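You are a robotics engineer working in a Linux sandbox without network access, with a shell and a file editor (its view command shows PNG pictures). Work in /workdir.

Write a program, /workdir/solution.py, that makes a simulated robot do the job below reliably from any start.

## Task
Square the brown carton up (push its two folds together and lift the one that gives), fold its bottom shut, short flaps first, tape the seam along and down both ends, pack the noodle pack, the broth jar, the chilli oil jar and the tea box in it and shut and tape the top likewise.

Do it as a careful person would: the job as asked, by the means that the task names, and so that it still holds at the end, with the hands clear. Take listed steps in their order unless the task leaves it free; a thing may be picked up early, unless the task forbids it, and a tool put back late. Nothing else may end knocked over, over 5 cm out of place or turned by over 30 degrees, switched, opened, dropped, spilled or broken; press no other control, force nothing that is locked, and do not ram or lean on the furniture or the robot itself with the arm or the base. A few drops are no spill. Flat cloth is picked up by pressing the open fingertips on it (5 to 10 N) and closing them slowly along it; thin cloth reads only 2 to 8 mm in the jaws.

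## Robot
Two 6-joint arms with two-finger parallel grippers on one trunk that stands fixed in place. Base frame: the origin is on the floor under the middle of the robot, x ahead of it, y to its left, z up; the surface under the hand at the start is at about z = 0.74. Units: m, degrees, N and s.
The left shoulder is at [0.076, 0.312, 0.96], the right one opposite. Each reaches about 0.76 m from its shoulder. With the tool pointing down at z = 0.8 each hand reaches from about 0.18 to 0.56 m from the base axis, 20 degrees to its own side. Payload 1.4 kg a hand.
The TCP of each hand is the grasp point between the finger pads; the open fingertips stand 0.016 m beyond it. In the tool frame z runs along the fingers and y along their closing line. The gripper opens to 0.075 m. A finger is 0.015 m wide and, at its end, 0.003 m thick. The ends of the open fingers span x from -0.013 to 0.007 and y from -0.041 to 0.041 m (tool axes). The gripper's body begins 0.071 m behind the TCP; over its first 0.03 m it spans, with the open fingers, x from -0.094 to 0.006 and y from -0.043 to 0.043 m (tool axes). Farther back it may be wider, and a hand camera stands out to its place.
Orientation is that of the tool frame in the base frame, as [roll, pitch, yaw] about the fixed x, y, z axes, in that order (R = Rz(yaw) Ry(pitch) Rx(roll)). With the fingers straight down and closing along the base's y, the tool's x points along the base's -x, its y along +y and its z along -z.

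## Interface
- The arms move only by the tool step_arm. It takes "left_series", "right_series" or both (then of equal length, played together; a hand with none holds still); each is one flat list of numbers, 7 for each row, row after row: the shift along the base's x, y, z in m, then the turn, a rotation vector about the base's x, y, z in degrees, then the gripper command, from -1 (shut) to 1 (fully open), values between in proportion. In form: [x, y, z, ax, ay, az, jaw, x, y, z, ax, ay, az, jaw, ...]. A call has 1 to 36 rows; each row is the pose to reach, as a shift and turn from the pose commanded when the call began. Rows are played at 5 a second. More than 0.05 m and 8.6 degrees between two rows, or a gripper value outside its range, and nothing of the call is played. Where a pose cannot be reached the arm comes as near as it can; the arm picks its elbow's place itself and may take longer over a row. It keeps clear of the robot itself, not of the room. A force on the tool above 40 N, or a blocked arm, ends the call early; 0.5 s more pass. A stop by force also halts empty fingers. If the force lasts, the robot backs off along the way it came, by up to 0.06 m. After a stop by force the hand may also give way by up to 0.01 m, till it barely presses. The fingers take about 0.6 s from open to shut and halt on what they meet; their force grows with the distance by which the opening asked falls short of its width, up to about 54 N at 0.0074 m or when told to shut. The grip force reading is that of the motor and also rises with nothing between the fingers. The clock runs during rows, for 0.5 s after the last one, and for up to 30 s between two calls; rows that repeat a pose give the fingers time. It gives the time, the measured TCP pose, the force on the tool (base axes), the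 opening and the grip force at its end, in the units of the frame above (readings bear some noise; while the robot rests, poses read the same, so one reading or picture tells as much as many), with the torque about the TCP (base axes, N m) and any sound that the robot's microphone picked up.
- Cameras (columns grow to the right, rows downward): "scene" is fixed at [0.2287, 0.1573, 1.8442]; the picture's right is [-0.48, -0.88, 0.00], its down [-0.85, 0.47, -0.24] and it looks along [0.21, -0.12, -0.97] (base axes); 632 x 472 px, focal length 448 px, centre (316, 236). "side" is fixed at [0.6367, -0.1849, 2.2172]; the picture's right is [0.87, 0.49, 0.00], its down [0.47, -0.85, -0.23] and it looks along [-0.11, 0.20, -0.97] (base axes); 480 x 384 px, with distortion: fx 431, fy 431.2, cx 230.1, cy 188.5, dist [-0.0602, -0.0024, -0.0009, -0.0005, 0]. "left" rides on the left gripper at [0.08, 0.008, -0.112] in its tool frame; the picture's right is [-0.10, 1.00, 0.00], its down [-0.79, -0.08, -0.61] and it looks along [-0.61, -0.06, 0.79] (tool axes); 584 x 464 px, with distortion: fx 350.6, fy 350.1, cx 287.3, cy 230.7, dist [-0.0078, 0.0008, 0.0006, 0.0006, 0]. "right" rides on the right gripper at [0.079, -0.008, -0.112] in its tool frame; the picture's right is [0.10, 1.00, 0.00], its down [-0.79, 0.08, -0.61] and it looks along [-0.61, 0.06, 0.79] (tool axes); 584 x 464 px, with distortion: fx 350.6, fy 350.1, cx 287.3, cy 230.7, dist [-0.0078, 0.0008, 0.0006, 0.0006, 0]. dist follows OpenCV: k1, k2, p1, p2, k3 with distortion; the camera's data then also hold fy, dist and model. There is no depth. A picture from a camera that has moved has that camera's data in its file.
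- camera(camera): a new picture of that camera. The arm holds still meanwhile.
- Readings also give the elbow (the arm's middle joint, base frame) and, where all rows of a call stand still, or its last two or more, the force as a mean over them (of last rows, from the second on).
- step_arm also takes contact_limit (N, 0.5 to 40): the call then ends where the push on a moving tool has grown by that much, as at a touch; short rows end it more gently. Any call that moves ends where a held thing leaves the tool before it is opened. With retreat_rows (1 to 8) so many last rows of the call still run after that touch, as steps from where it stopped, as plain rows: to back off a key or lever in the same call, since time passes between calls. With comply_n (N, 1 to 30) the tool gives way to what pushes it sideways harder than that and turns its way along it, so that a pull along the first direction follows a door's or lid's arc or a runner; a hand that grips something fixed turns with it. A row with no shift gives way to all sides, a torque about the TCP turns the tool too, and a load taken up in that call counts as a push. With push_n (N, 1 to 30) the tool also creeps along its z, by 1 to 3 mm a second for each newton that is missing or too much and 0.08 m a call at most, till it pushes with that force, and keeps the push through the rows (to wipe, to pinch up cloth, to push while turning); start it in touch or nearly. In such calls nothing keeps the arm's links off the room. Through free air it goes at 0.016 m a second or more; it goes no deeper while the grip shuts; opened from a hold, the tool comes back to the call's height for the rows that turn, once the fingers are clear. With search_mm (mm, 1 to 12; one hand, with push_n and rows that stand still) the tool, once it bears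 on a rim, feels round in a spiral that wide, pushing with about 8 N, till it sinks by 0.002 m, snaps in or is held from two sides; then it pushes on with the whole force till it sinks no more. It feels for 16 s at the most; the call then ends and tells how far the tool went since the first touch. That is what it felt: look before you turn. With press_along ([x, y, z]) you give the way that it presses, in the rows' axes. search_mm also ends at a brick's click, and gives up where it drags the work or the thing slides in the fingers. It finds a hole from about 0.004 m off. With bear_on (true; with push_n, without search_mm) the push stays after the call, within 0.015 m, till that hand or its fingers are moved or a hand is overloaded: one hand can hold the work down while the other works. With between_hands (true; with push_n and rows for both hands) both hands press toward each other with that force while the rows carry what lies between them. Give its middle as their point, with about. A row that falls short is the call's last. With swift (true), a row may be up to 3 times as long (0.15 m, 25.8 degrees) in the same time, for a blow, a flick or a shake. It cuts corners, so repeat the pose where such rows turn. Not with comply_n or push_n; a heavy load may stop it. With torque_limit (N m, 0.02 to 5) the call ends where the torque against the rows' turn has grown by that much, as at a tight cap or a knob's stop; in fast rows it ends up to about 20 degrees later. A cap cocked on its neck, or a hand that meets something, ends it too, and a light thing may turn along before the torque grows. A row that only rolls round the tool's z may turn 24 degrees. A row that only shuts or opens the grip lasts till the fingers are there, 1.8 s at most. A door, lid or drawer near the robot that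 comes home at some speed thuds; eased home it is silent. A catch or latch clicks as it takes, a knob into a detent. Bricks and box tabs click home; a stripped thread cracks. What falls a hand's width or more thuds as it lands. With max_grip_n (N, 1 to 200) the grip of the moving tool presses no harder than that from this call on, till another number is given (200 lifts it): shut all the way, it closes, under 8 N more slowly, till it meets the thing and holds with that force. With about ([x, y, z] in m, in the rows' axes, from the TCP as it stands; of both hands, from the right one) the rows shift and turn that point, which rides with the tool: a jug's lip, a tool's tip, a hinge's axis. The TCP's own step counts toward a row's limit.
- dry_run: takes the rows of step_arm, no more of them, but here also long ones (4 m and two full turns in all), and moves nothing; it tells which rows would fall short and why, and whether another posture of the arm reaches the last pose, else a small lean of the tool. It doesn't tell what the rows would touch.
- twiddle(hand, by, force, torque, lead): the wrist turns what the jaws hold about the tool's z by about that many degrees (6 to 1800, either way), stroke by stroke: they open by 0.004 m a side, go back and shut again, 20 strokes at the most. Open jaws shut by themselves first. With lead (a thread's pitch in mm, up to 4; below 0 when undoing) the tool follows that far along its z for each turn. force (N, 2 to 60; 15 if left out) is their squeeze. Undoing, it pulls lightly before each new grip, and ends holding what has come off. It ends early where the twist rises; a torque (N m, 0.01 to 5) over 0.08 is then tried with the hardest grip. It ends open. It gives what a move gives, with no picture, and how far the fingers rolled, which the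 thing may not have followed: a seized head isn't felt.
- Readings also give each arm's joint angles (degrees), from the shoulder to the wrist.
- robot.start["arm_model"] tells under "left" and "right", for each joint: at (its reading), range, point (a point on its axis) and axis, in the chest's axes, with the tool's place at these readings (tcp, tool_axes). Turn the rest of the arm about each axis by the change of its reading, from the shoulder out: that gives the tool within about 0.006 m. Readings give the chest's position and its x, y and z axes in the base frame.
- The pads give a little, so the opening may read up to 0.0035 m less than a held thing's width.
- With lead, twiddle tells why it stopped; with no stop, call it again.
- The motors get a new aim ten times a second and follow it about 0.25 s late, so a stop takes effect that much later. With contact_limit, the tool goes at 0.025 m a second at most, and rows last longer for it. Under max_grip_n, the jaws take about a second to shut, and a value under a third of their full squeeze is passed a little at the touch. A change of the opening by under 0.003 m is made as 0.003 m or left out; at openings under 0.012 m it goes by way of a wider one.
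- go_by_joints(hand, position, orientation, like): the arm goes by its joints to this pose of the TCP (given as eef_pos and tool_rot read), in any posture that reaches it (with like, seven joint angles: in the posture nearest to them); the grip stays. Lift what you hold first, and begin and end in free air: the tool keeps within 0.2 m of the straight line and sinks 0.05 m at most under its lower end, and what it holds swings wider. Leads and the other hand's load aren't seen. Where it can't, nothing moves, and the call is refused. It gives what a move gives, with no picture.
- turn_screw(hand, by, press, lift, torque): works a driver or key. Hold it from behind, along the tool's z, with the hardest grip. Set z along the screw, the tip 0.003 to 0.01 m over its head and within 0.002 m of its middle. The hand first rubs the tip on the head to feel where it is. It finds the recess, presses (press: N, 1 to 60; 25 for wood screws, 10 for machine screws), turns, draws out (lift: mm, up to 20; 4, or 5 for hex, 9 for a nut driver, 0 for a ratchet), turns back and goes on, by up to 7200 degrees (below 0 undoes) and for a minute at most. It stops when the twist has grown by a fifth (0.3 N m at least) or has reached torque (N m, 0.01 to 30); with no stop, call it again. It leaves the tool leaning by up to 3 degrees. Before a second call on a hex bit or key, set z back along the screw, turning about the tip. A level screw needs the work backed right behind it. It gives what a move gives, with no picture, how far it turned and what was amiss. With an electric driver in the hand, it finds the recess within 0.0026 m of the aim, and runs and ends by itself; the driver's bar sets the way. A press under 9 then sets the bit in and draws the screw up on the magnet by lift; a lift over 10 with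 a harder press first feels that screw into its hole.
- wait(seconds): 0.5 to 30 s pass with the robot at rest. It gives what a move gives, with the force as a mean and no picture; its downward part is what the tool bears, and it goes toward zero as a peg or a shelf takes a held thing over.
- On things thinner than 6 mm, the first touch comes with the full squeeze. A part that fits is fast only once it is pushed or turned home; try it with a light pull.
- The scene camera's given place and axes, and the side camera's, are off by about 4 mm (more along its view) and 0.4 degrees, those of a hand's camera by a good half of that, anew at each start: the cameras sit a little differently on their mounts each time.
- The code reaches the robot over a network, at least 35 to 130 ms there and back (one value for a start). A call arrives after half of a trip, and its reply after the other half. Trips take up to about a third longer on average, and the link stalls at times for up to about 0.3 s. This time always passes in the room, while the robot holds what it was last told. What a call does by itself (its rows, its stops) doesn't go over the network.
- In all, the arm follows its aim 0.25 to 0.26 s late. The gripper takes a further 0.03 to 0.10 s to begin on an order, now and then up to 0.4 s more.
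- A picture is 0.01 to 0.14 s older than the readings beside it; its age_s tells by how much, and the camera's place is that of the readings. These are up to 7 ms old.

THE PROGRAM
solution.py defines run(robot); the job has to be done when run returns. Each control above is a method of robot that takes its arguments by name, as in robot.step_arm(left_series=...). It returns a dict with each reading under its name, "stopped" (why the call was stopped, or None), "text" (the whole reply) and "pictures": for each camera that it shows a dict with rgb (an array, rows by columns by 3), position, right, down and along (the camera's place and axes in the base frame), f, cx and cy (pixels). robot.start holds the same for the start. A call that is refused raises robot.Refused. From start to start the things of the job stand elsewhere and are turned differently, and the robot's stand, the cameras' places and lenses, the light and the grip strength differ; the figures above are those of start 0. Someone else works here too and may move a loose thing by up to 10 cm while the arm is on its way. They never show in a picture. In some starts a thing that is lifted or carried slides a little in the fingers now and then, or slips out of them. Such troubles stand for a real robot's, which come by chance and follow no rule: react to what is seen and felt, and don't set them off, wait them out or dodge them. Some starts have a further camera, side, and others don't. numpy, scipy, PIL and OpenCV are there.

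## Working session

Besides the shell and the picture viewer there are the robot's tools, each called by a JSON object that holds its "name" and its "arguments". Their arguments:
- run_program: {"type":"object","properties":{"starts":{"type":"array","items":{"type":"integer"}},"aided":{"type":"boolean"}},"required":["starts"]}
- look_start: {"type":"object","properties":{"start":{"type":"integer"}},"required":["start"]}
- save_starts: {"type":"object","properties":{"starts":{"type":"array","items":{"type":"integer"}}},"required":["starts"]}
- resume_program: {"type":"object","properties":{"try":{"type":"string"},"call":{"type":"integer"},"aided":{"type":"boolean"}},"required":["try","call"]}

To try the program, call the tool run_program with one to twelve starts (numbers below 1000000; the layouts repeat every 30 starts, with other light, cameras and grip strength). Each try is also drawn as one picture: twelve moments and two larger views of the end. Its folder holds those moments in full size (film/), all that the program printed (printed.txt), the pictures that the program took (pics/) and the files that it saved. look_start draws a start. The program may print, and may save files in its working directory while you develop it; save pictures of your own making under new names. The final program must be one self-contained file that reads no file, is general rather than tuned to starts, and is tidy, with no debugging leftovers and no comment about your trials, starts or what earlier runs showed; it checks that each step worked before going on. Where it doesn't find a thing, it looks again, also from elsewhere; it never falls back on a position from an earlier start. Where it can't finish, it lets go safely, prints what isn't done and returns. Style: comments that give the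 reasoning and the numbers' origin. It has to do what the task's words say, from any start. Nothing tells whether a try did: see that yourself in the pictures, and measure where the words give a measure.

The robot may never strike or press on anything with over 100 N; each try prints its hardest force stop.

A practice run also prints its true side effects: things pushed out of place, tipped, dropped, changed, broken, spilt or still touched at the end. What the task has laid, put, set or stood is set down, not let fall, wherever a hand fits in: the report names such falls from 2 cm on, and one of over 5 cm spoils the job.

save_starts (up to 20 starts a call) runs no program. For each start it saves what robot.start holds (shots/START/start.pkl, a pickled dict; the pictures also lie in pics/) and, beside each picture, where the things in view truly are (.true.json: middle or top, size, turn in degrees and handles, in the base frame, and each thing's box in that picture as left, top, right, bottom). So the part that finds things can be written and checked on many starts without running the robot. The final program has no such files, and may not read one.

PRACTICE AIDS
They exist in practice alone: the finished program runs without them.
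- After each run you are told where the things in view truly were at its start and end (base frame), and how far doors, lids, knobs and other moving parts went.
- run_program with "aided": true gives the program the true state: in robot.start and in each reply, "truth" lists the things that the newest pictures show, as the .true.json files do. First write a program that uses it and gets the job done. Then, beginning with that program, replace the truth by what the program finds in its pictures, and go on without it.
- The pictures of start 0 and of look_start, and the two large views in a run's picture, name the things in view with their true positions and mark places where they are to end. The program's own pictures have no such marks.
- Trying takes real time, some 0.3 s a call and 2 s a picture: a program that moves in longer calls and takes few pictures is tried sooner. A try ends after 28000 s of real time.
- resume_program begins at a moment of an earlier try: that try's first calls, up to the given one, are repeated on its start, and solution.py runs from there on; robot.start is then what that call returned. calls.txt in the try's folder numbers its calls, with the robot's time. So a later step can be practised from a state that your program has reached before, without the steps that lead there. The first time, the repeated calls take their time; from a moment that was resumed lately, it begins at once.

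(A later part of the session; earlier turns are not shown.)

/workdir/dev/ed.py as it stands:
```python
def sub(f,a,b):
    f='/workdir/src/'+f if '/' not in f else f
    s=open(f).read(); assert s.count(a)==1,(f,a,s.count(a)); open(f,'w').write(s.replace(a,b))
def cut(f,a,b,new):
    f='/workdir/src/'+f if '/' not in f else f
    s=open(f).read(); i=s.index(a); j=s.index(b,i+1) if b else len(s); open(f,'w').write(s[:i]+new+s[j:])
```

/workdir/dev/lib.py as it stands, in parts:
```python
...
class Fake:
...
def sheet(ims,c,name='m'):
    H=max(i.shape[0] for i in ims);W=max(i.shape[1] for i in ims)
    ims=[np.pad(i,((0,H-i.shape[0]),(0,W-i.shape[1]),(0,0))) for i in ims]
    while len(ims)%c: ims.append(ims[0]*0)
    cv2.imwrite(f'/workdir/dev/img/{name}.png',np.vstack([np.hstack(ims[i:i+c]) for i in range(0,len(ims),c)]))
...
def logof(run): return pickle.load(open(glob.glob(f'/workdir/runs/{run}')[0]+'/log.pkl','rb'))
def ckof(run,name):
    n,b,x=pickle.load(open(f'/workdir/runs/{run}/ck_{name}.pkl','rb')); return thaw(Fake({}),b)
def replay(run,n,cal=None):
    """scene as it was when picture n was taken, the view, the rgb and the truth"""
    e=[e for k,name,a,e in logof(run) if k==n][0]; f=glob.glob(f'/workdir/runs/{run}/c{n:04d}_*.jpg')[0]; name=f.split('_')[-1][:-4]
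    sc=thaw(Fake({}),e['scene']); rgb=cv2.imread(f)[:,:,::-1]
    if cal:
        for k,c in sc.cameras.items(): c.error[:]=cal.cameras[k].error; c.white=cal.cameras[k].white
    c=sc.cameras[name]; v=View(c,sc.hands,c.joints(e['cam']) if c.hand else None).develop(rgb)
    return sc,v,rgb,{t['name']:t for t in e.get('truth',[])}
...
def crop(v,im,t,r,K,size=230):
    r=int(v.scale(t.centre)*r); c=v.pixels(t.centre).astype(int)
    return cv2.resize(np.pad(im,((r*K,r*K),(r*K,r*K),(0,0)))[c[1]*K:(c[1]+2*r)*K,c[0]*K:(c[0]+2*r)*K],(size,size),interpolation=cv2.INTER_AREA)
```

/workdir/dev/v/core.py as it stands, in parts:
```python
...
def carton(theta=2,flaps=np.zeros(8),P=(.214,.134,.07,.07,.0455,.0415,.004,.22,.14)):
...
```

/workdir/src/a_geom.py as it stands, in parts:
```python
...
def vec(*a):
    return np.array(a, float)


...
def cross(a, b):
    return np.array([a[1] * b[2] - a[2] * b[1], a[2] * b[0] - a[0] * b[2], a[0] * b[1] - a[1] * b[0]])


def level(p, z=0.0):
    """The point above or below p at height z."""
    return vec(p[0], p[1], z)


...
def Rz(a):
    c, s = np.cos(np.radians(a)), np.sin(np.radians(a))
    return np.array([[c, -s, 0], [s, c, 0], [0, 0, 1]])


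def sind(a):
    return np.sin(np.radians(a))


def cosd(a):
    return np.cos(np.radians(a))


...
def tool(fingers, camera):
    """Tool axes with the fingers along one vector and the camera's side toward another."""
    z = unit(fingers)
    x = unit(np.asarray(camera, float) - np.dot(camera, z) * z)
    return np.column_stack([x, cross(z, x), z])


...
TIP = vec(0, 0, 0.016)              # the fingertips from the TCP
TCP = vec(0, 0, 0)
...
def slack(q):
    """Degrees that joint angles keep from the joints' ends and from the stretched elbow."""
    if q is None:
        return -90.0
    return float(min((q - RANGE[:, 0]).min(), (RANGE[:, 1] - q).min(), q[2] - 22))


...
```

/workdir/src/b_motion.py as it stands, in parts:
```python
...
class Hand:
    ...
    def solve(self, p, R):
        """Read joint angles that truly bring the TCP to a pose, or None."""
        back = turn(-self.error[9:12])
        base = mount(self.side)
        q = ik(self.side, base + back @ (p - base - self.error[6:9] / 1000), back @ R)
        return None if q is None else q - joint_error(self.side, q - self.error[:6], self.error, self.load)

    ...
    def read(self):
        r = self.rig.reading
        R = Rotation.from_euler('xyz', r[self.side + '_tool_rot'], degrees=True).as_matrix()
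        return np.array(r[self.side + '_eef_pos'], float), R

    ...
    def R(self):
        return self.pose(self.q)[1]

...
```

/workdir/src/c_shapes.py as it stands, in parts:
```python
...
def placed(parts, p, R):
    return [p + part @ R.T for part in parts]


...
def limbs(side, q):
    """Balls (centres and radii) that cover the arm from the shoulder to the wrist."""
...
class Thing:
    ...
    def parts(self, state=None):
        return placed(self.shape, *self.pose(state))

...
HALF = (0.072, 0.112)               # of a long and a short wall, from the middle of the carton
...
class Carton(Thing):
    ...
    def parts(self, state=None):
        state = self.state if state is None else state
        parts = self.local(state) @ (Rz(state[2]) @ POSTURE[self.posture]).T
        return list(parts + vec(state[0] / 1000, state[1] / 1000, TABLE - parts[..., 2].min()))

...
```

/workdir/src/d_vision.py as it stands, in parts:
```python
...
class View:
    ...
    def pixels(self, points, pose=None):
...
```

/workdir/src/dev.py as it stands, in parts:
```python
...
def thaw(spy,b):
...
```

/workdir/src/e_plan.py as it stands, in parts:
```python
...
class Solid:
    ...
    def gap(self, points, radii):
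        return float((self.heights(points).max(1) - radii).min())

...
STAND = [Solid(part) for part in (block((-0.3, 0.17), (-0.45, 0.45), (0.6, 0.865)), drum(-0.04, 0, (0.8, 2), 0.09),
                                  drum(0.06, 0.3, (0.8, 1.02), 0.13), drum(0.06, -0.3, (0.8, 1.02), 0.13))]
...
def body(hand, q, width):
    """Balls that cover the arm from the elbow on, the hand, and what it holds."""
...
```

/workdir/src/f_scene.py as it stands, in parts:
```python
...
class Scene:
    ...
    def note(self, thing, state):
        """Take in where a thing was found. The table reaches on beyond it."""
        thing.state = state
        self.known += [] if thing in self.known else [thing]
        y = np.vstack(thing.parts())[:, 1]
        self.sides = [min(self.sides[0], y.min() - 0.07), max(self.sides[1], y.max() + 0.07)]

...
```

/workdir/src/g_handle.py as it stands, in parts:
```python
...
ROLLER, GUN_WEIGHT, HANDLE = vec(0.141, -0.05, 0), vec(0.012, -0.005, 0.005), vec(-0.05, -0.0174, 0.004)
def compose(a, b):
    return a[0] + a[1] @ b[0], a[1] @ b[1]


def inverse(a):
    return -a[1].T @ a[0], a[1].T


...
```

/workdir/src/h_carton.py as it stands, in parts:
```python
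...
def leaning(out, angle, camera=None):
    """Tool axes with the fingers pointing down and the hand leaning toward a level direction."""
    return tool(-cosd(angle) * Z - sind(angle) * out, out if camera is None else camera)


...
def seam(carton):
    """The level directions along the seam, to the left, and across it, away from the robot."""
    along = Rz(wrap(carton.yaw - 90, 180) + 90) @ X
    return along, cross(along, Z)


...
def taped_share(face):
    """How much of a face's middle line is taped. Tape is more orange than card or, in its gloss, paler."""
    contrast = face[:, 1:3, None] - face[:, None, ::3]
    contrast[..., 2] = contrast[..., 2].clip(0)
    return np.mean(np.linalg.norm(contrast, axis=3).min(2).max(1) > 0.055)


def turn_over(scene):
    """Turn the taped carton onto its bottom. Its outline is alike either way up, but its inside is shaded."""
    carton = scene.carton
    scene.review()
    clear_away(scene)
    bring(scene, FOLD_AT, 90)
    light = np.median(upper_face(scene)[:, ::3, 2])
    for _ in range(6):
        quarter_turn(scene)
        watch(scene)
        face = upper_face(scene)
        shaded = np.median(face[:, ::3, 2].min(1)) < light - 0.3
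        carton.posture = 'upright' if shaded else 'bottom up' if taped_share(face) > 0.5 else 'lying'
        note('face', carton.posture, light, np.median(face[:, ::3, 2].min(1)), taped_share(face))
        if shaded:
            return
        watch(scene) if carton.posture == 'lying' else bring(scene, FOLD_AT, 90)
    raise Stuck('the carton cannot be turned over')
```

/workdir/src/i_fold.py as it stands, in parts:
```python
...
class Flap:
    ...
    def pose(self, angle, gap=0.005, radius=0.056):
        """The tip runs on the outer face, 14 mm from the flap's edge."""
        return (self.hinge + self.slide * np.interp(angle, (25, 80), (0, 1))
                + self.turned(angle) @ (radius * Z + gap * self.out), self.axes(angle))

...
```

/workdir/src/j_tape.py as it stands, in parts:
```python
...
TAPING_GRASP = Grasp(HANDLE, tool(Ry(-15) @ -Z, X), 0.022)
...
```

```bash
cd /workdir && cat > dev/t9.py <<'E'
exec(open('/workdir/dev/lib.py').read())
ims=[]
for run,ns in (('078_start0',None),('070_start0',None),('071_start0',None)):
    L=logof(run); P=[(k,a['camera']) for k,name,a,e in L if name=='camera']
    print(run,P[-14:] if run!='071_start0' else P[:8])
E
python3 dev/t9.py; tail -12 runs/078_start0/notes.txt
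```

```text
078_start0 [(378, 'side'), (379, 'scene'), (387, 'side'), (388, 'scene'), (392, 'side'), (393, 'scene'), (401, 'side'), (402, 'scene'), (407, 'side'), (408, 'scene'), (416, 'side'), (417, 'scene'), (420, 'side'), (421, 'scene')]
070_start0 [(257, 'scene'), (258, 'side'), (265, 'scene'), (266, 'side'), (274, 'scene'), (275, 'side')]
071_start0 [(276, 'scene'), (277, 'side'), (282, 'left'), (288, 'scene'), (289, 'side'), (293, 'side'), (294, 'scene'), (310, 'scene')]
noodle pack [-2. -1. -8.] 0.0499  92 bb=91 fb=91 rb=98 e[ 3. -6. -4.] tilt 16
noodle pack [ 9.  3. 15.] 0.0499  92 bb=91 fb=91 ft=6 rb=98 e[ 2. -8. -1.] tilt 21
(402) upright [377, 1, -85, 90, 90, 90, 90, 90, 0, 0, 0, 0] shear 92 bb=91 fb=91 rb=98 sup 0.93 n154 d[1.6 1.1 0.5 0. ]
moved [-0.557 -0.208  0.   ] (408) upright [376, 1, -85, 90, 90, 90, 90, 90, 0, 0, 0, 0] shear 92 bb=91 fb=91 rb=98
noodle pack [-1. -1. -2.] 0.0499  92 bb=91 fb=91 rb=98 e[ 2. -8. -2.] tilt 17
noodle pack [-1.  1. -7.] 0.0499  92 bb=91 fb=91 rb=98 e[ 1. -8. -4.] tilt 16
noodle pack [ 1.  3. 17.] 0.0499  92 bb=91 fb=91 rb=98 e[ 2. -8. -1.] tilt 19
(417) upright [377, 1, -85, 90, 90, 90, 90, 90, 0, 0, 0, 0] shear 92 bb=91 fb=91 rb=98 sup 0.94 n147 d[1.6 1.1 0.5 0. ]
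moved [-0.441 -0.105  0.   ] (421) upright [376, 1, -85, 90, 90, 90, 90, 90, 0, 0, 0, 0] shear 92 bb=91 fb=91 rb=98
noodle pack [-0. -1. -1.] 0.0499  92 bb=91 fb=91 rb=98 e[ 2. -7. -1.] tilt 17
noodle pack [-1. -1. -9.] 0.0499  92 bb=91 fb=91 rb=98 e[ 2. -8. -3.] tilt 16
noodle pack [ 2.  3. 17.] 0.0498  92 bb=91 fb=91 ft=3 rb=98 e[ 1. -7. -1.] tilt 19
```

View /workdir/dev/img/m.png

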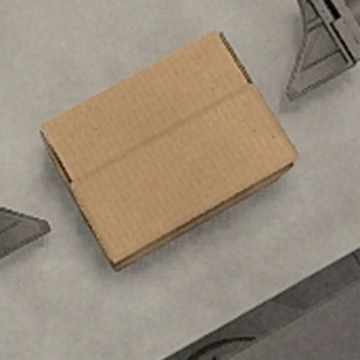

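```bash
cd /workdir && sed -n '/^class Carton/,/^class Lid\|^def tape_gun/p' src/c_shapes.py | head -90; cat > dev/t9.py <<'E'
exec(open('/workdir/dev/lib.py').read())
ims=[]
for run,n in (('078_start0',298),('070_start0',265),('070_start0',266),('070_start0',274),('070_start0',275),('071_start0',276)):
    sc,v,rgb,T=replay(run,n); c=sc.carton; al,ac=seam(c)
    mid=level(c.centre,np.vstack(c.parts())[:,2].max()+.001)
    P=mid+np.linspace(-.095,.095,12)[:,None,None]*al+np.linspace(-.06,.06,13)[:,None]*ac
    px=np.round(v.pixels(P)).astype(int); col=cv2.blur(v.colour,(3,3))[px[...,1],px[...,0]]
    print(run,n,c.posture,np.round(np.median(col[...,2],0),2))
    im=cv2.resize(rgb[:,:,::-1],None,fx=3,fy=3,interpolation=cv2.INTER_CUBIC)
    for p in px.reshape(-1,2): im[p[1]*3+1,p[0]*3+1]=(0,0,255)
    ims.append(crop(v,im,c,.17,3,300))
sheet(ims,3)
E
python3 dev/t9.py
```

```text
class Carton(Thing):
    """Four walls with a flap at each end, going round long, short, long, short.

    After place and heading its state holds the angle between the walls (0 is flat, 90 square)
    and the flaps' angles (0 is in line with the wall, 90 shut). Its place is the tube's middle.
    """

    def __init__(self):
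        super().__init__('carton', [], (LONG, SHORT, 0), 360, 0.8)
        self.colours = ['card'] * 12
        self.posture = 'lying'
        self.state = np.r_[450, 0, -90, 2, np.zeros(8)]
        self.spread = np.r_[40, 40, 20, np.zeros(9)]

    def local(self, state):
        up = vec(cosd(state[SHEAR]), 0, sind(state[SHEAR]))
        inward = vec(-up[2], 0, up[0])
        walls = [(-SHORT / 2 * up - CARD / 2 * Z, X, Z), (LONG / 2 * X - CARD / 2 * inward, up, inward),
                 (SHORT / 2 * up + CARD / 2 * Z, X, -Z), (-LONG / 2 * X + CARD / 2 * inward, up, -inward)]
        parts = []
        for i, (middle, along, inside) in enumerate(walls):
            length, hinge = (LONG, SHORT)[i % 2], HINGE[i % 2]
            parts.append(slab(middle, length * along, 2 * hinge * Y, CARD * inside))
            for end, angle in ((-Y, state[BOTTOM + i]), (Y, state[TOP + i])):
                out = end * cosd(angle) + inside * sind(angle)
                parts.append(slab(middle + hinge * end + FLAP / 2 * out, (length - 0.006) * along,
                                  FLAP * out, CARD * cross(along, out)))
        return np.array(parts)

    def pose(self, state=None):
        state = self.state if state is None else state
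        R = Rz(state[2]) @ POSTURE[self.posture]
        return vec(state[0] / 1000, state[1] / 1000, TABLE - (self.local(state) @ R[2]).min()), R

    def parts(self, state=None):
        state = self.state if state is None else state
        parts = self.local(state) @ (Rz(state[2]) @ POSTURE[self.posture]).T
        return list(parts + vec(state[0] / 1000, state[1] / 1000, TABLE - parts[..., 2].min()))

    @property
    def height(self):
        return 2 * (self.centre[2] - TABLE)


078_start0 298 lying [-0.53 -0.74 -0.21 -0.21 -0.22 -0.21 -0.22 -0.2  -0.19 -0.2  -0.22 -0.21 -0.2 ]
070_start0 265 lying [-0.47 -0.79 -0.23 -0.22 -0.23 -0.22 -0.21 -0.21 -0.21 -0.21 -0.2  -0.24 -0.21]
070_start0 266 lying [-0.06 -0.09 -0.23 -0.23 -0.23 -0.24 -0.24 -0.23 -0.22 -0.23 -0.23 -0.26 -0.22]
070_start0 274 upright [-0.56 -0.55 -0.47 -0.45 -0.48 -0.45 -0.43 -0.48 -0.55 -0.64 -0.81 -1.13 -0.97]
070_start0 275 upright [-0.99 -1.06 -1.15 -1.16 -0.68 -0.6  -0.56 -0.5  -0.48 -0.46 -0.44 -0.45 -0.47]
071_start0 276 upright [-0.57 -0.52 -0.45 -0.44 -0.43 -0.44 -0.44 -0.46 -0.54 -0.66 -0.95 -1.08 -0.96]
```

View /workdir/dev/img/m.png

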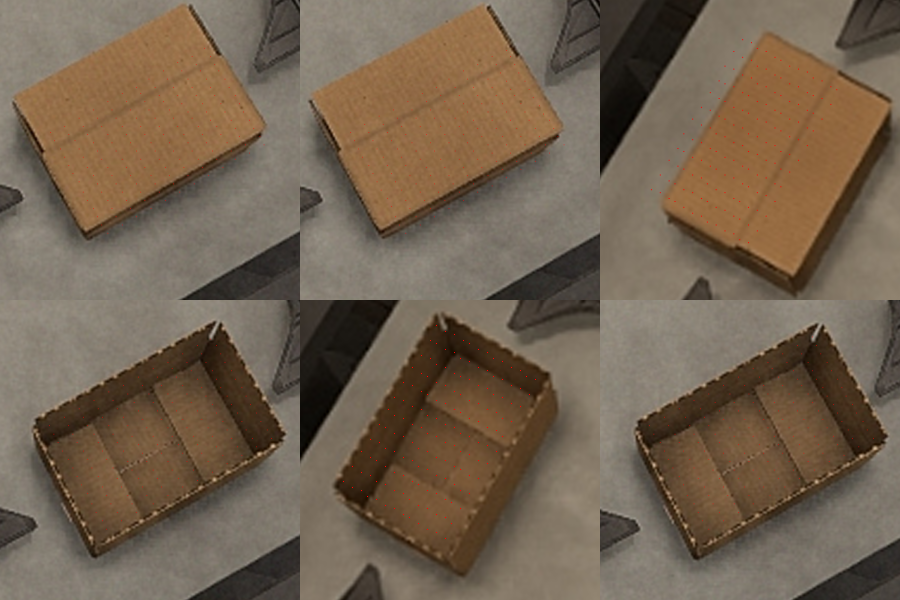

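```bash
cd /workdir && python3 - <<'E'
exec(open('dev/ed.py').read())
sub('h_carton.py',"shaded = np.median(face[:, ::3, 2].min(1)) < light - 0.3","shaded = np.median(face[..., 2]) < light - 0.15        # by about 0.3")
sub('h_carton.py',"note('face', carton.posture, light, np.median(face[:, ::3, 2].min(1)), taped_share(face))","note('face', carton.posture, light, np.median(face[..., 2]), taped_share(face))")
E
cat > dev/t10.py <<'E'
# arm-arm gaps call by call
exec(open('/workdir/dev/lib.py').read())
run,a,b=sys.argv[1],int(sys.argv[2]),int(sys.argv[3]); sc=None
for n,name,k,e in logof(run):
    if name=='camera': sc=thaw(Fake({}),e['scene']); continue
    if not a<=n<=b: continue
    sc.rig.reading={**sc.rig.reading,**e}; L,R=sc.hands
    ql,qr=L.measured,R.measured; held=R.held; R.held=None
    bl,br=body(L,ql,L.width),body(R,qr,R.width); R.held=held
    D=cdist(bl[0],br[0])-bl[1][:,None]-br[1]; i,j=np.unravel_index(D.argmin(),D.shape)
    g=placed([sc.gun.dots],*compose(R.pose(qr),inverse(TAPING_GRASP.pose)))[0]; G=cdist(bl[0],g)-bl[1][:,None]
    print(n,f'arm {D.min()*1e3:.0f} ({i},{j}) gun {G.min()*1e3:.0f} ({G.min(1).argmin()})',np.round(sc.carton.state[:3]),'slack',round(slack(ql)),round(slack(qr)),'meet' if 'other arm' in e['text'] else '',e['left_contact_force'])
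E
grep -n "def limbs" -A14 src/*.py | cut -d- -f3-; grep -n "def gripper" -A16 src/*.py | cut -d- -f3-; grep -n "class Lid" -A28 src/i_fold.py | cut -d- -f2-;  python3 dev/t10.py 078_start0 232 252; python3 dev/t10.py 078_start1 280 300;
```

```text
src/c_shapes.py:58:def limbs(side, q):
    """Balls (centres and radii) that cover the arm from the shoulder to the wrist."""
    points, axes, _, R = links(side, q)
    _, shoulder, elbow, wrist, centre, _ = points
    fore = unit(wrist - elbow)
    rise = elbow + 0.06 * fore + 0.045 * cross(fore, axes[2])       # the forearm is cranked
    chain = [(shoulder, elbow, 6, 0.05), (elbow, rise, 2, 0.05), (rise, wrist, 7, 0.04),
             (wrist, centre, 2, 0.045), (centre - 0.05 * axes[4], centre + 0.05 * axes[4], 3, 0.04)]
    centres = np.vstack([np.linspace(a, b, n) for a, b, n, _ in chain])
    return centres, np.concatenate([np.full(n, r) for _, _, n, r in chain])


# ---------------------------------------------------------------- the things

# Colours against the grey table, as log(red/green), log(green/blue) and log brightness.
src/c_shapes.py:39:def gripper(width):
    """The hand's convex parts in the tool's axes: the fingers' four, its body, motor and camera.

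    Tips and body are as the robot's description gives them; the fingers' taper, the motor and
    the camera's stalk are as the pictures show them.
    """
    parts = []
    for s in (-1, 1):
        def cut(z, back, thick):
            return block((back, 0.007), (s * width / 2, s * (width / 2 + thick)), (z,))
        middle = cut(-0.022, -0.045, 0.015)
        parts += [np.vstack([cut(0.016, -0.013, 0.003), middle]),
                  np.vstack([middle, cut(-0.055, -0.094, 0.034), cut(-0.068, -0.094, 0.034)])]
    return parts + [block((-0.094, 0.006), (-0.043, 0.043), (-0.09, -0.06)),
                    block((-0.074, -0.014), (-0.03, 0.03), (-0.19, -0.09)),
                    block((-0.02, 0.08), (-0.012, 0.012), (-0.134, -0.118)),
                    block((0.07, 0.108), (-0.022, 0.022), (-0.14, -0.104))]
4:class Lid:
    """The upper end of the standing carton, where it was last seen."""

    def __init__(self, carton):
        self.carton = carton
        self.along, self.across = seam(carton)
        self.middle = carton.centre + HINGE[1] * Z

    def at(self, along, across, up):
        """A place by its distances from the middle of the shut short flaps."""
        return self.middle + along * self.along + across * self.across + up * Z

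    def flap(self, out):
        """Where the carton's state has the angle of the flap on one side."""
        sides = np.array([-Z, X, Z, -X]) @ self.carton.pose()[1].T
        return (BOTTOM if self.carton.posture == 'bottom up' else TOP) + int((sides @ out).argmax())

    def angles(self, out):
        """The angles of the flap on one side and of the one that faces it."""
        return self.carton.state[[self.flap(out), self.flap(-out)]]

    def expect(self, angle, *sides):
        self.carton.state[[self.flap(out) for out in sides]] = angle

    def look(self, scene):
        """See the carton and the angles of these flaps anew."""
        watch(scene, **{'bottom' if self.carton.posture == 'bottom up' else 'top': 12})
        return Lid(self.carton)

232 arm 510 (0,0) gun 540 (55) [481. -37. -38.] slack 10 43  [3.1, 1.1, 0.9]
233 arm 153 (94,161) gun 174 (46) [481. -37. -38.] slack 54 43  [-6.4, 5.4, -3.1]
234 arm 152 (94,161) gun 173 (144) [481. -37. -38.] slack 54 43  [-0.2, -1.6, 3.8]
235 arm 152 (94,161) gun 173 (144) [481. -37. -38.] slack 54 43  [-1.4, 0.2, 1.4]
236 arm 158 (27,49) gun 167 (138) [481. -37. -38.] slack 70 43  [-3.4, 1.0, 16.6]
237 arm 130 (27,49) gun 139 (132) [481. -37. -38.] slack 70 45  [-3.9, 1.4, 16.2]
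238 arm 141 (27,49) gun 137 (132) [481. -37. -38.] slack 70 45  [-2.8, 0.7, 15.8]
239 arm 99 (13,49) gun 77 (118) [481. -37. -38.] slack 70 54  [-3.4, 0.7, 16.0]
240 arm 116 (55,37) gun 49 (15) [481. -37. -38.] slack 30 54  [1.2, 0.4, 15.4]
241 arm 55 (0,114) gun 21 (0) [481. -37. -38.] slack 30 46  [-0.4, -1.1, 15.7]
242 arm 64 (0,114) gun 46 (0) [481. -37. -38.] slack 30 43  [0.9, -0.4, 15.8]
243 arm 88 (0,27) gun 48 (83) [481. -37. -38.] slack 30 34  [0.5, 0.3, 16.0]
244 arm 66 (0,27) gun 31 (0) [481. -37. -38.] slack 30 45  [0.2, -1.2, 15.2]
245 arm 68 (0,26) gun 23 (0) [481. -37. -38.] slack 30 46  [-0.8, 0.0, 15.3]
246 arm 68 (0,47) gun 26 (0) [481. -37. -38.] slack 30 46  [-0.4, 0.3, 15.4]
247 arm 57 (0,162) gun 12 (0) [481. -37. -38.] slack 30 51  [0.1, 0.2, 15.6]
248 arm 59 (0,136) gun 24 (0) [481. -37. -38.] slack 7 51  [-12.3, 2.0, -3.4]
249 arm 193 (83,47) gun 182 (58) [481. -37. -38.] slack 10 51  [4.5, 0.6, 2.8]
250 arm 169 (0,47) gun 171 (5) [481. -37. -38.] slack 10 60  [4.2, -0.9, 3.1]
251 arm 471 (0,1) gun 617 (59) [481. -37. -38.] slack 10 14  [3.8, 0.4, 3.1]
252 arm 470 (0,1) gun 618 (59) [481. -37. -38.] slack 10 15  [3.8, 0.2, 2.7]
280 arm 515 (0,0) gun 542 (55) [482. -35. -38.] slack 9 40  [2.5, 0.9, 1.1]
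281 arm 516 (0,0) gun 544 (55) [482. -35. -38.] slack 9 40  [2.4, 0.8, 0.8]
282 arm 155 (94,161) gun 174 (124) [482. -35. -38.] slack 49 40  [-6.5, 6.0, -2.7]
283 arm 153 (94,161) gun 173 (144) [482. -35. -38.] slack 50 40  [0.9, -1.5, 3.6]
284 arm 154 (94,161) gun 173 (46) [482. -35. -38.] slack 50 40  [2.3, -1.8, 1.9]
285 arm 154 (94,161) gun 174 (46) [482. -35. -38.] slack 50 40  [-4.9, 1.9, -1.8]
286 arm 158 (27,49) gun 168 (132) [482. -35. -38.] slack 66 40  [-2.7, 1.7, 16.6]
287 arm 131 (27,49) gun 140 (132) [482. -35. -38.] slack 66 42  [-3.8, 2.4, 16.0]
288 arm 142 (27,49) gun 139 (132) [482. -35. -38.] slack 66 42  [-3.1, 2.3, 16.6]
289 arm 97 (13,49) gun 81 (118) [482. -35. -38.] slack 66 51  [-2.7, 2.3, 15.9]
290 arm 114 (55,37) gun 53 (15) [482. -35. -38.] slack 22 51  [4.4, 0.2, 19.6]
291 arm 51 (0,114) gun 19 (0) [482. -35. -38.] slack 22 50  [2.8, -0.4, 18.5]
292 arm 51 (0,114) gun 19 (0) [482. -35. -38.] slack 22 50 meet [2.1, -0.2, 18.4]
293 arm 51 (0,114) gun 19 (0) [482. -35. -38.] slack 22 50  [2.0, -0.8, 18.3]
294 arm 38 (0,15) gun 21 (0) [482. -35. -38.] slack 22 48  [3.1, 0.5, 18.0]
295 arm 41 (0,15) gun 27 (0) [482. -35. -38.] slack 8 48  [8.2, -2.6, -0.5]
296 arm 160 (83,46) gun 123 (83) [482. -35. -38.] slack 9 48  [5.0, -0.6, 2.7]
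297 arm 151 (0,30) gun 117 (83) [482. -35. -38.] slack 9 48  [5.1, -0.5, 3.0]
298 arm 490 (0,0) gun 623 (59) [482. -35. -38.] slack 9 38  [3.7, 0.4, 3.3]
299 arm 491 (0,0) gun 624 (59) [482. -35. -38.] slack 9 39  [3.9, 0.3, 2.7]
300 arm 491 (0,0) gun 623 (59) [482. -35. -38.] slack 9 39  [3.6, 0.0, 4.1]
```

```bash
cd /workdir && cat > dev/t11.py <<'E'
exec(open('/workdir/dev/lib.py').read())
sc=ckof('078_start0','longs'); L,R=sc.hands; L.error[:]=0; R.error[:]=0; gun=sc.gun
grip=inverse(TAPING_GRASP.pose); RP=compose(grip,(ROLLER,np.eye(3)))[0]; R.load=(4.3,compose(grip,(GUN_WEIGHT,np.eye(3)))[0])
GD=placed([gun.dots],*grip)[0]
def full(h,q,w):
    b=body(h,q,w); c,r=limbs(h.side,q); return np.vstack([c[:6],b[0]]),np.r_[r[:6],b[1]]
def stroke(at,yaw,lean):
    al=Rz(yaw)@X; ac=cross(al,Z); mid=level(at,.898); out=[]
    for s,z,a in [(-.138,-.05,0),(-.113,.04,0),(-.055,.017,None),(-.03,.017,None),(0,.017,None),(.03,.017,None),(.06,.017,None),(.09,.017,None),(.123,.023,None),(.113,-.055,None),(.113,-.055,34)]:
        a=np.interp(s,(-.06,.09),(0,lean)) if a is None else a
        nose=-cosd(a)*Z-sind(a)*al; T=np.column_stack([nose,cross(nose,ac),-ac])@grip[1].T
        p=mid+s*al+z*Z-T@RP; q=R.solve(p,T)
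        if q is None: return None
        out.append((q,full(R,q,.022),p+GD@T.T))
    return al,ac,mid,out
def rightq(S): return min(slack(q) for q,_,_ in S[3]), min(s.gap(b[0][6:],b[1][6:]) for _,b,_ in S[3] for s in STAND[:2])
def leftq(S,s,l,lean,az,roll):
    al,ac,mid,out=S; d=cosd(az)*ac+sind(az)*al; f=-cosd(lean)*Z-sind(lean)*d
    T=tool(f,al)@Rz(roll); q=L.solve(mid+s*al+l*ac+.006*Z-T@TIP,T)
    if slack(q)<0: return -90,-1,-1,-1
    b=full(L,q,0); 
    A=min((cdist(b[0][::1],r[0][::2])-b[1][:,None]-r[1][::2]).min() for _,r,_ in out[2:]); G=min((cdist(b[0],g[::2])-b[1][:,None]).min() for _,_,g in out[2:])
    return slack(q),A,G,(b[0][22:,2]-mid[2]).min()
if __name__=='__main__':
  for at,yaw,lean in [((.48,-.04),146,62),((.48,-.04),142,62),((.48,-.04),150,62),((.48,-.04),155,62),((.48,-.06),146,62),((.48,-.08),146,62),((.46,-.06),146,62),((.47,-.06),150,62),((.48,-.06),150,55),((.48,-.04),146,55)]:
    S=stroke(vec(*at,0),yaw,lean); rng=np.random.default_rng(0)
    now=leftq(S,0,.05,47.5,40,0); best=[]
    for i in range(250):
        x=(rng.uniform(-.05,.06),rng.uniform(.05,.058),rng.uniform(35,55),rng.uniform(0,70),rng.uniform(-90,90)); r=leftq(S,*x)
        best.append((min(r[0]/300,r[1]-.03,r[2]) if r[3]>0 else -1,x,r))
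    b=max(best,key=lambda b:b[0])
    print(at,yaw,lean,'R',np.round(rightq(S),3),'now',np.round(now,3),'best',np.round(b[1],3),np.round(b[2],3))
E
time python3 dev/t11.py
```

```text
(0.48, -0.04) 146 62 R [30.134  0.044] now [36.822  0.062  0.018  0.002] best [ 0.028  0.057 48.556 25.818 13.63 ] [20.601  0.06   0.026  0.001]
(0.48, -0.04) 142 62 R [33.18   0.044] now [26.587  0.036  0.001  0.002] best [ 0.052  0.056 42.922 60.079 -7.721] [58.183  0.048  0.019  0.001]
(0.48, -0.04) 150 62 R [27.472  0.045] now [45.036  0.084  0.018  0.002] best [ 0.028  0.057 48.556 25.818 13.63 ] [30.885  0.086  0.026  0.001]
(0.48, -0.04) 155 62 R [22.832  0.045] now [51.088  0.084  0.018  0.002] best [-0.028  0.057 38.993 39.311 17.522] [23.408  0.075  0.026  0.001]
(0.48, -0.06) 146 62 R [28.495  0.044] now [33.919  0.076  0.018  0.002] best [ 0.028  0.057 48.556 25.818 13.63 ] [18.28   0.068  0.026  0.001]
(0.48, -0.08) 146 62 R [27.07   0.044] now [30.267  0.083  0.018  0.002] best [ 0.028  0.057 48.556 25.818 13.63 ] [13.698  0.074  0.026  0.001]
(0.46, -0.06) 146 62 R [29.011  0.032] now [44.086  0.082  0.018  0.002] best [ 0.028  0.057 48.556 25.818 13.63 ] [28.956  0.08   0.026  0.001]
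(0.47, -0.06) 150 62 R [25.501  0.037] now [47.023  0.084  0.018  0.002] best [-0.028  0.057 38.993 39.311 17.522] [10.235  0.065  0.026  0.001]
(0.48, -0.06) 150 55 R [26.692  0.056] now [42.48   0.084  0.018  0.002] best [ 0.028  0.057 48.556 25.818 13.63 ] [32.066  0.096  0.026  0.001]
(0.48, -0.04) 146 55 R [36.873  0.056] now [36.822  0.066  0.018  0.002] best [ 0.028  0.057 48.556 25.818 13.63 ] [20.601  0.06   0.026  0.001]
real	0m7.883s
user	0m6.502s
sys	0m1.552s
```

```bash
cd /workdir && cat > dev/t12.py <<'E'
exec(open('/workdir/dev/t11.py').read().split("if __name__")[0])
def hold(hand,place,now,diagonal,z,gap=0):
    width=.055
    frame = Rz(now) @ np.diag([hand.sign, -hand.sign * diagonal, 1])
    slant = np.clip(diagonal * (now - 90 - 8 * hand.sign), 21, 65)
    corner = frame @ vec(HALF[1], HALF[0], 0)
    p = corner + frame @ vec(gap - width / 2 * sind(slant), gap - width / 2 * cosd(slant), 0)
    T=leaning(frame @ Rz(slant) @ X, 49); R.load=(0,TCP)
    return hand.solve(level(place+p,z)-T@(TIP-.013*X),T)
for at in ((.48,-.04),(.48,-.06),(.47,-.05)):
  for yaw in (146,152,158,164):
    S=stroke(vec(*at,0),yaw,62); al,ac,mid,_=S
    ast=[round(slack(L.solve(mid+.04*al+z*Z-leaning(al,40)@TIP,leaning(al,40)))) for z in (.085,.008)]
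    print(at,yaw,[[round(slack(hold(h,vec(*at,0),yaw,1,z,g))) for z in (.81,.88) for g in (0,.025)] for h in (L,R)],'astride',ast,'R',np.round(rightq(S),3),np.round(leftq(S,0,.05,47.5,40,0),3),np.round(leftq(S,0.01,.055,47.5,35,10),3))
E
python3 dev/t12.py; grep -h "bottom up \[4[789]" runs/078_start*/notes.txt | cut -c1-60 | awk 'NR%6==1' | head -20
```

```text
(0.48, -0.04) 146 [[46, 44, 46, 44], [41, 40, 41, 37]] astride [51, 68] R [30.134  0.044] [36.822  0.062  0.018  0.002] [31.96   0.063  0.022  0.001]
(0.48, -0.04) 152 [[46, 44, 46, 44], [40, 35, 34, 26]] astride [50, 67] R [26.817  0.044] [48.655  0.084  0.018  0.002] [45.466  0.101  0.026  0.001]
(0.48, -0.04) 158 [[47, 45, 47, 45], [33, 24, 21, 11]] astride [48, 65] R [12.559  0.047] [52.891  0.084  0.018  0.002] [49.825  0.105  0.026  0.001]
(163) bottom up [480, -37, -39, 90, -1, 93, -3, 91, 0, 0, 0,
(236) bottom up [481, -37, -38, 90, 55, 92, 56, 96, 0, 0, 0,
(243) bottom up [481, -36, -39, 90, 55, 99, 55, 93, 0, 0, 0,
taped False 1.0 (306) bottom up [481, -37, -38, 90, 55, 99, 
(341) bottom up [481, -37, -38, 90, 55, 99, 55, 93, 0, 0, 0,
(385) bottom up [482, -36, -38, 90, 55, 99, 55, 93, 0, 0, 0,
(434) bottom up [483, -40, -38, 90, 55, 99, 55, 93, 0, 0, 0,
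(483) bottom up [484, -40, -38, 90, 55, 99, 55, 93, 0, 0, 0,
taped False 1.0 (520) bottom up [485, -42, -38, 90, 55, 99, 
(242) bottom up [487, -37, -29, 90, 57, 94, 55, 87, 0, 0, 0,
(143) bottom up [481, -36, -38, 90, 0, 87, -2, 89, 0, 0, 0, 
(212) bottom up [481, -40, -37, 90, 54, 96, 55, 95, 0, 0, 0,
(247) bottom up [484, -40, -36, 90, 54, 96, 55, 95, 0, 0, 0,
(297) bottom up [487, -40, -37, 90, 54, 96, 55, 95, 0, 0, 0,
(346) bottom up [492, -41, -37, 90, 54, 96, 55, 95, 0, 0, 0,
taped False 1.0 (381) bottom up [496, -41, -38, 90, 54, 96, Traceback (most recent call last):
  File "/workdir/dev/t12.py", line 12, in <module>
    S=stroke(vec(*at,0),yaw,62); al,ac,mid,_=S
                                 ^^^^^^^^^^^
TypeError: cannot unpack non-iterable NoneType object
```

```bash
cd /workdir && sed -n '/== longs/,$p' runs/078_start1/notes.txt | cut -c1-150 | head -42; echo; sed -n '/== longs/,$p' runs/078_start3/notes.txt | cut -c1-130 | grep -v "bottom up" | head -40; cat runs/078_start1/printed.txt | tail -8 | cut -c1-300
```

```text
== longs call 243 t=464 cpu=24
(245) bottom up [481, -36, -38, 90, 55, 99, 55, 93, 0, 0, 0, 0] shear 91 in [0.481, -0.035, 0.896] -38.0 bb=53 fb=53 lb=98 rb=99 sup 0.91 n342 d[0.9 0
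(266) bottom up [482, -35, -38, 90, 55, 99, 55, 93, 0, 0, 0, 0] shear 91 in [0.481, -0.035, 0.896] -38.0 bb=53 fb=53 lb=98 rb=99 sup 0.83 n426 d[0.9 0
(278) bottom up [482, -36, -38, 90, 55, 99, 55, 93, 0, 0, 0, 0] shear 91 in [0.481, -0.035, 0.896] -38.0 bb=53 fb=53 lb=98 rb=99 sup 0.88 n456 d[0.9 0
gun e(s,l,z) [ 3  5 -5] handle [-2  1  1] tilt 90
(286) astride |l [ 0.447 -0.009  0.906] e[-3  2  1] F[  1.1  -0.7 -13.7]
(286) bottom up [482, -36, -38, 90, 55, 99, 55, 93, 0, 0, 0, 0] shear 91 in [0.48, -0.035, 0.896] -38.0 bb=91 fb=91 lb=99 rb=99
-121,-1,-56 F4.6,1.2 gun e(s,l,z) [-2  4 -3] handle [-1  1  0] tilt 89  91 in [0.48, -0.035, 0.896] -38.0 bb=91 fb=91 lb=99 rb=99
-120,-1,-15 F4.8,2.3 R gun e(s,l,z) [-3  4 -2] handle [-1  0 -1] tilt 89  91 in [0.48, -0.035, 0.896] -38.0 bb=91 fb=91 lb=99 rb=99
-67,2,18 F0.6,-6.6 R R gun e(s,l,z) [0 4 1] handle [-2  0  0] tilt 91  91 in [0.48, -0.035, 0.896] -38.0 bb=91 fb=91 lb=99 rb=99
93,-7,14 F0.8,-6.4 R R R R gun e(s,l,z) [-3  5  3] handle [-1  0  0] tilt 89  91 in [0.48, -0.035, 0.896] -38.0 bb=91 fb=91 lb=99 rb=99
93,-7,15 F-0.2,-3.6 gun e(s,l,z) [-1  4  3] handle [ 0 -1  0] tilt 89  91 in [0.48, -0.035, 0.896] -38.0 bb=91 fb=91 lb=99 rb=99
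(305) bottom up [481, -37, -38, 90, 55, 99, 55, 93, 0, 0, 0, 0] shear 91 in [0.48, -0.036, 0.896] -38.0 bb=91 fb=91 lb=99 rb=99 sup 0.84 n432 d[0.9 0.
sight side 1.0
taped False 1.0 (306) bottom up [481, -37, -38, 90, 55, 99, 55, 93, 0, 0, 0, 0] shear 91 in [0.48, -0.036, 0.896] -38.0 bb=91 fb=91 lb=99 rb=99
(308) bottom up [481, -37, -38, 90, 55, 99, 55, 93, 0, 0, 0, 0] shear 91 in [0.48, -0.036, 0.896] -38.0 bb=91 fb=91 lb=99 rb=99 sup 0.84 n435 d[0.9 0.
(320) bottom up [481, -37, -38, 90, 55, 99, 55, 93, 0, 0, 0, 0] shear 91 in [0.48, -0.036, 0.896] -38.0 bb=91 fb=91 lb=99 rb=99 sup 0.83 n434 d[0.9 0.
gun e(s,l,z) [ 3  5 -4] handle [-2  0  1] tilt 90
(326) astride |l [ 0.438 -0.002  0.906] e[-12  10   1] F[  3.8  -2.9 -17.1] w0.0344
(326) bottom up [481, -37, -38, 90, 55, 99, 55, 93, 0, 0, 0, 0] shear 91 in [0.48, -0.036, 0.896] -38.0 bb=91 fb=91 lb=99 rb=99
(338) bottom up [481, -37, -38, 90, 55, 99, 55, 93, 0, 0, 0, 0] shear 91 in [0.48, -0.036, 0.896] -38.0 bb=91 fb=91 lb=99 rb=99 sup 0.84 n436 d[0.9 0.
sight side 1.0
taped False 1.0 (339) bottom up [481, -37, -38, 90, 55, 99, 55, 93, 0, 0, 0, 0] shear 91 in [0.48, -0.036, 0.896] -38.0 bb=91 fb=91 lb=99 rb=99
(341) bottom up [481, -37, -38, 90, 55, 99, 55, 93, 0, 0, 0, 0] shear 91 in [0.48, -0.036, 0.896] -38.0 bb=91 fb=91 lb=99 rb=99 sup 0.84 n440 d[0.9 0.
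(352) bottom up [481, -37, -38, 90, 55, 99, 55, 93, 0, 0, 0, 0] shear 91 in [0.48, -0.036, 0.896] -38.0 bb=91 fb=91 lb=99 rb=99 sup 0.84 n446 d[0.9 0.
gun e(s,l,z) [ 4  8 -6] handle [-2 -3 -1] tilt 92
(359) astride |l [ 0.437 -0.003  0.906] e[-13   9   1] F[  3.9  -2.7 -17.1]
(359) bottom up [481, -37, -38, 90, 55, 99, 55, 93, 0, 0, 0, 0] shear 91 in [0.481, -0.035, 0.896] -38.0 bb=91 fb=91 lb=99 rb=99
(371) bottom up [482, -36, -38, 90, 55, 99, 55, 93, 0, 0, 0, 0] shear 91 in [0.481, -0.035, 0.896] -38.0 bb=91 fb=91 lb=99 rb=99 sup 0.84 n438 d[0.9 0
sight side 1.0
taped False 1.0 (372) bottom up [482, -36, -38, 90, 55, 99, 55, 93, 0, 0, 0, 0] shear 91 in [0.481, -0.035, 0.896] -38.0 bb=91 fb=91 lb=99 rb=99
(374) bottom up [482, -36, -38, 90, 55, 99, 55, 93, 0, 0, 0, 0] shear 91 in [0.481, -0.035, 0.896] -38.0 bb=91 fb=91 lb=99 rb=99 sup 0.84 n441 d[0.9 0
(385) bottom up [482, -36, -38, 90, 55, 99, 55, 93, 0, 0, 0, 0] shear 91 in [0.481, -0.035, 0.896] -38.0 bb=91 fb=91 lb=99 rb=99 sup 0.84 n449 d[0.9 0
gun e(s,l,z) [ 4  5 -1] handle [-3  1 -1] tilt 90
(392) astride |l [ 0.442 -0.002  0.906] e[-9  9  1] F[  3.   -2.5 -16.3] w0.0337
(392) bottom up [482, -36, -38, 90, 55, 99, 55, 93, 0, 0, 0, 0] shear 91 in [0.482, -0.039, 0.896] -38.0 bb=91 fb=91 lb=99 rb=99
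-124,0,-53 F4.8,0.6 gun e(s,l,z) [-2  4  0] handle [-1  0  0] tilt 90  91 in [0.482, -0.039, 0.896] -38.0 bb=91 fb=91 lb=99 rb=99
-123,-0,-13 F4.8,2.0 R gun e(s,l,z) [-2  4  0] handle [0 0 0] tilt 90  91 in [0.482, -0.039, 0.896] -38.0 bb=91 fb=91 lb=99 rb=99
-67,-0,16 F0.7,-6.5 R R R gun e(s,l,z) [0 4 2] handle [0 0 1] tilt 90  91 in [0.482, -0.039, 0.896] -38.0 bb=91 fb=91 lb=99 rb=99
95,-7,13 F0.4,-6.5 R R R gun e(s,l,z) [-1  5  5] handle [ 0 -1  1] tilt 89  91 in [0.482, -0.039, 0.896] -38.0 bb=91 fb=91 lb=99 rb=99
133,-4,12 F-1.0,-2.9 gun e(s,l,z) [0 6 4] handle [ 0 -2  0] tilt 90  91 in [0.482, -0.039, 0.896] -38.0 bb=91 fb=91 lb=99 rb=99
(411) bottom up [483, -40, -38, 90, 55, 99, 55, 93, 0, 0, 0, 0] shear 91 in [0.482, -0.039, 0.896] -38.0 bb=91 fb=91 lb=99 rb=99 sup 0.86 n447 d[0.9 0

== longs call 176 t=385 cpu=20
gun e(s,l,z) [ 0 13 -1] handle [-1 -9  0] tilt 95
(212) astride |l [ 0.447 -0.016  0.905] e[-3  1  0] F[  0.7  -0.3 -12.8]
-120,-0,-56 F4.5,1.4 gun e(s,l,z) [-6 10 -2] handle [ 0 -9  0] tilt 95  91 in [0.485, -0.039, 0.896] -37.0 bb=91 fb=91 lb=99 rb=99
-119,-1,-12 F4.9,1.9 gun e(s,l,z) [-6 10 -2] handle [ 1 -9 -1] tilt 95  91 in [0.485, -0.039, 0.896] -37.0 bb=91 fb=91 lb=99 rb=99
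sight scene 1.0
gun e(s,l,z) [ 0 12  0] handle [-1 -8  1] tilt 95
(247) astride |l [ 0.448 -0.015  0.904] e[-4  1 -1] F[  0.9  -0.4 -12.9]
-120,-1,-57 F4.5,1.5 gun e(s,l,z) [-6  9 -1] handle [ 0 -8 -1] tilt 94  90 in [0.486, -0.04, 0.896] -37.0 bb=91 fb=91 lb=99 rb=99
-120,-0,-13 F4.9,2.0 gun e(s,l,z) [-6  9 -1] handle [ 0 -7  0] tilt 94  90 in [0.486, -0.04, 0.896] -37.0 bb=91 fb=91 lb=99 rb=99
sight scene 1.0
gun e(s,l,z) [-3  6  5] handle [-1 -1  1] tilt 91
(279) astride |l [ 0.449 -0.015  0.904] e[-5  0 -1] F[  1.1  -0.3 -13. ]
-121,-1,-56 F4.6,1.3 gun e(s,l,z) [-6  4  4] handle [ 0 -1 -1] tilt 90  90 in [0.488, -0.038, 0.896] -37.0 bb=91 fb=91 lb=99 rb=10
-120,-1,-12 F4.9,1.7 R gun e(s,l,z) [-6  5  4] handle [ 1 -1 -1] tilt 90  90 in [0.488, -0.038, 0.896] -37.0 bb=91 fb=91 lb=99 rb=
-56,-4,12 F0.3,-6.5 R R gun e(s,l,z) [-3  7  7] handle [ 0 -2  0] tilt 90  90 in [0.489, -0.038, 0.896] -37.0 bb=91 fb=91 lb=100 r
95,-6,15 F0.4,-6.7 R R R gun e(s,l,z) [0 7 1] handle [ 0 -3  0] tilt 90  90 in [0.488, -0.038, 0.896] -37.0 bb=91 fb=91 lb=100 rb=
95,-6,17 F-0.5,-3.6 gun e(s,l,z) [2 7 1] handle [ 0 -3  0] tilt 90  90 in [0.488, -0.038, 0.896] -37.0 bb=91 fb=91 lb=100 rb=101
sight scene 1.0
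gun e(s,l,z) [-3  6 -1] handle [ 0 -1  0] tilt 90
(329) astride |l [ 0.443 -0.01   0.904] e[-12   6  -1] F[  3.2  -1.9 -15.3]
-123,-0,-57 F4.8,1.6 gun e(s,l,z) [-6  5 -2] handle [ 1  0 -1] tilt 90  90 in [0.494, -0.039, 0.896] -38.0 bb=91 fb=91 lb=100 rb=1
-123,-2,-14 F5.0,2.0 R gun e(s,l,z) [-6  5 -3] handle [1 1 0] tilt 89  90 in [0.494, -0.039, 0.896] -38.0 bb=91 fb=91 lb=100 rb=10
-60,-1,17 F0.3,-7.2 R R gun e(s,l,z) [-3  7  1] handle [ 0 -1  0] tilt 90  90 in [0.494, -0.039, 0.896] -38.0 bb=91 fb=91 lb=100 r
94,-5,17 F0.7,-6.9 R R R gun e(s,l,z) [-5  6 -1] handle [-1 -2 -1] tilt 90  90 in [0.493, -0.04, 0.896] -38.0 bb=91 fb=91 lb=100 r
93,-6,19 F-0.5,-3.7 gun e(s,l,z) [-4  7 -2] handle [ 0 -3 -1] tilt 90  90 in [0.493, -0.04, 0.896] -38.0 bb=91 fb=91 lb=100 rb=101
sight scene 1.0
gun e(s,l,z) [-3  6 -3] handle [0 0 0] tilt 90
(361) astride |l [ 0.447 -0.011  0.904] e[-14   6  -1] F[  3.5  -2.  -15.5] w0.0341
-121,-2,-58 F4.6,1.6 gun e(s,l,z) [-6  5 -4] handle [ 1  0 -1] tilt 90  90 in [0.496, -0.039, 0.896] -38.0 bb=91 fb=91 lb=100 rb=1
-121,-1,-13 F5.0,1.8 R gun e(s,l,z) [-6  5 -5] handle [0 0 0] tilt 90  90 in [0.496, -0.039, 0.896] -38.0 bb=91 fb=91 lb=100 rb=10
-63,2,20 F0.4,-7.1 R R gun e(s,l,z) [-3  6 -1] handle [ 0 -1  0] tilt 91  90 in [0.497, -0.039, 0.896] -38.0 bb=91 fb=91 lb=100 rb
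96,-7,18 F-1.0,-7.8 R R R R gun e(s,l,z) [-6  8 -1] handle [ 0 -5 -1] tilt 91  90 in [0.498, -0.037, 0.896] -38.0 bb=91 bt=3 fb=91
94,-9,20 F-0.7,-4.0 gun e(s,l,z) [-5  8 -3] handle [ 1 -6  0] tilt 91  90 in [0.498, -0.038, 0.896] -38.0 bb=91 fb=91 lb=100 rb=10
sight scene 1.0
  (292) right hand out of reach, : row 3 (row 3: the arm would meet the other arm; short by 0.004 m and 1.0 degrees)
  (397) the left forearm leant on something, up to 11 N
  (398) right hand out of reach, : row 9 (row 9: the arm would meet the other arm; short by 0.005 m and 1.0 degrees)
  (469) the left forearm leant on something, up to 14 N
  (470) right hand out of reach, : row 3 (row 3: the arm would meet the other arm; short by 0.005 m and 1.0 degrees)
survey:47 clear:108 square:166 stood:175 shorts:203 longs:243 t=942 cpu=36
(520) Stuck('the tape gun cannot be handled') tape:2369 retrying:1668
slack 294l:-90 400l:-90 472l:-90
```

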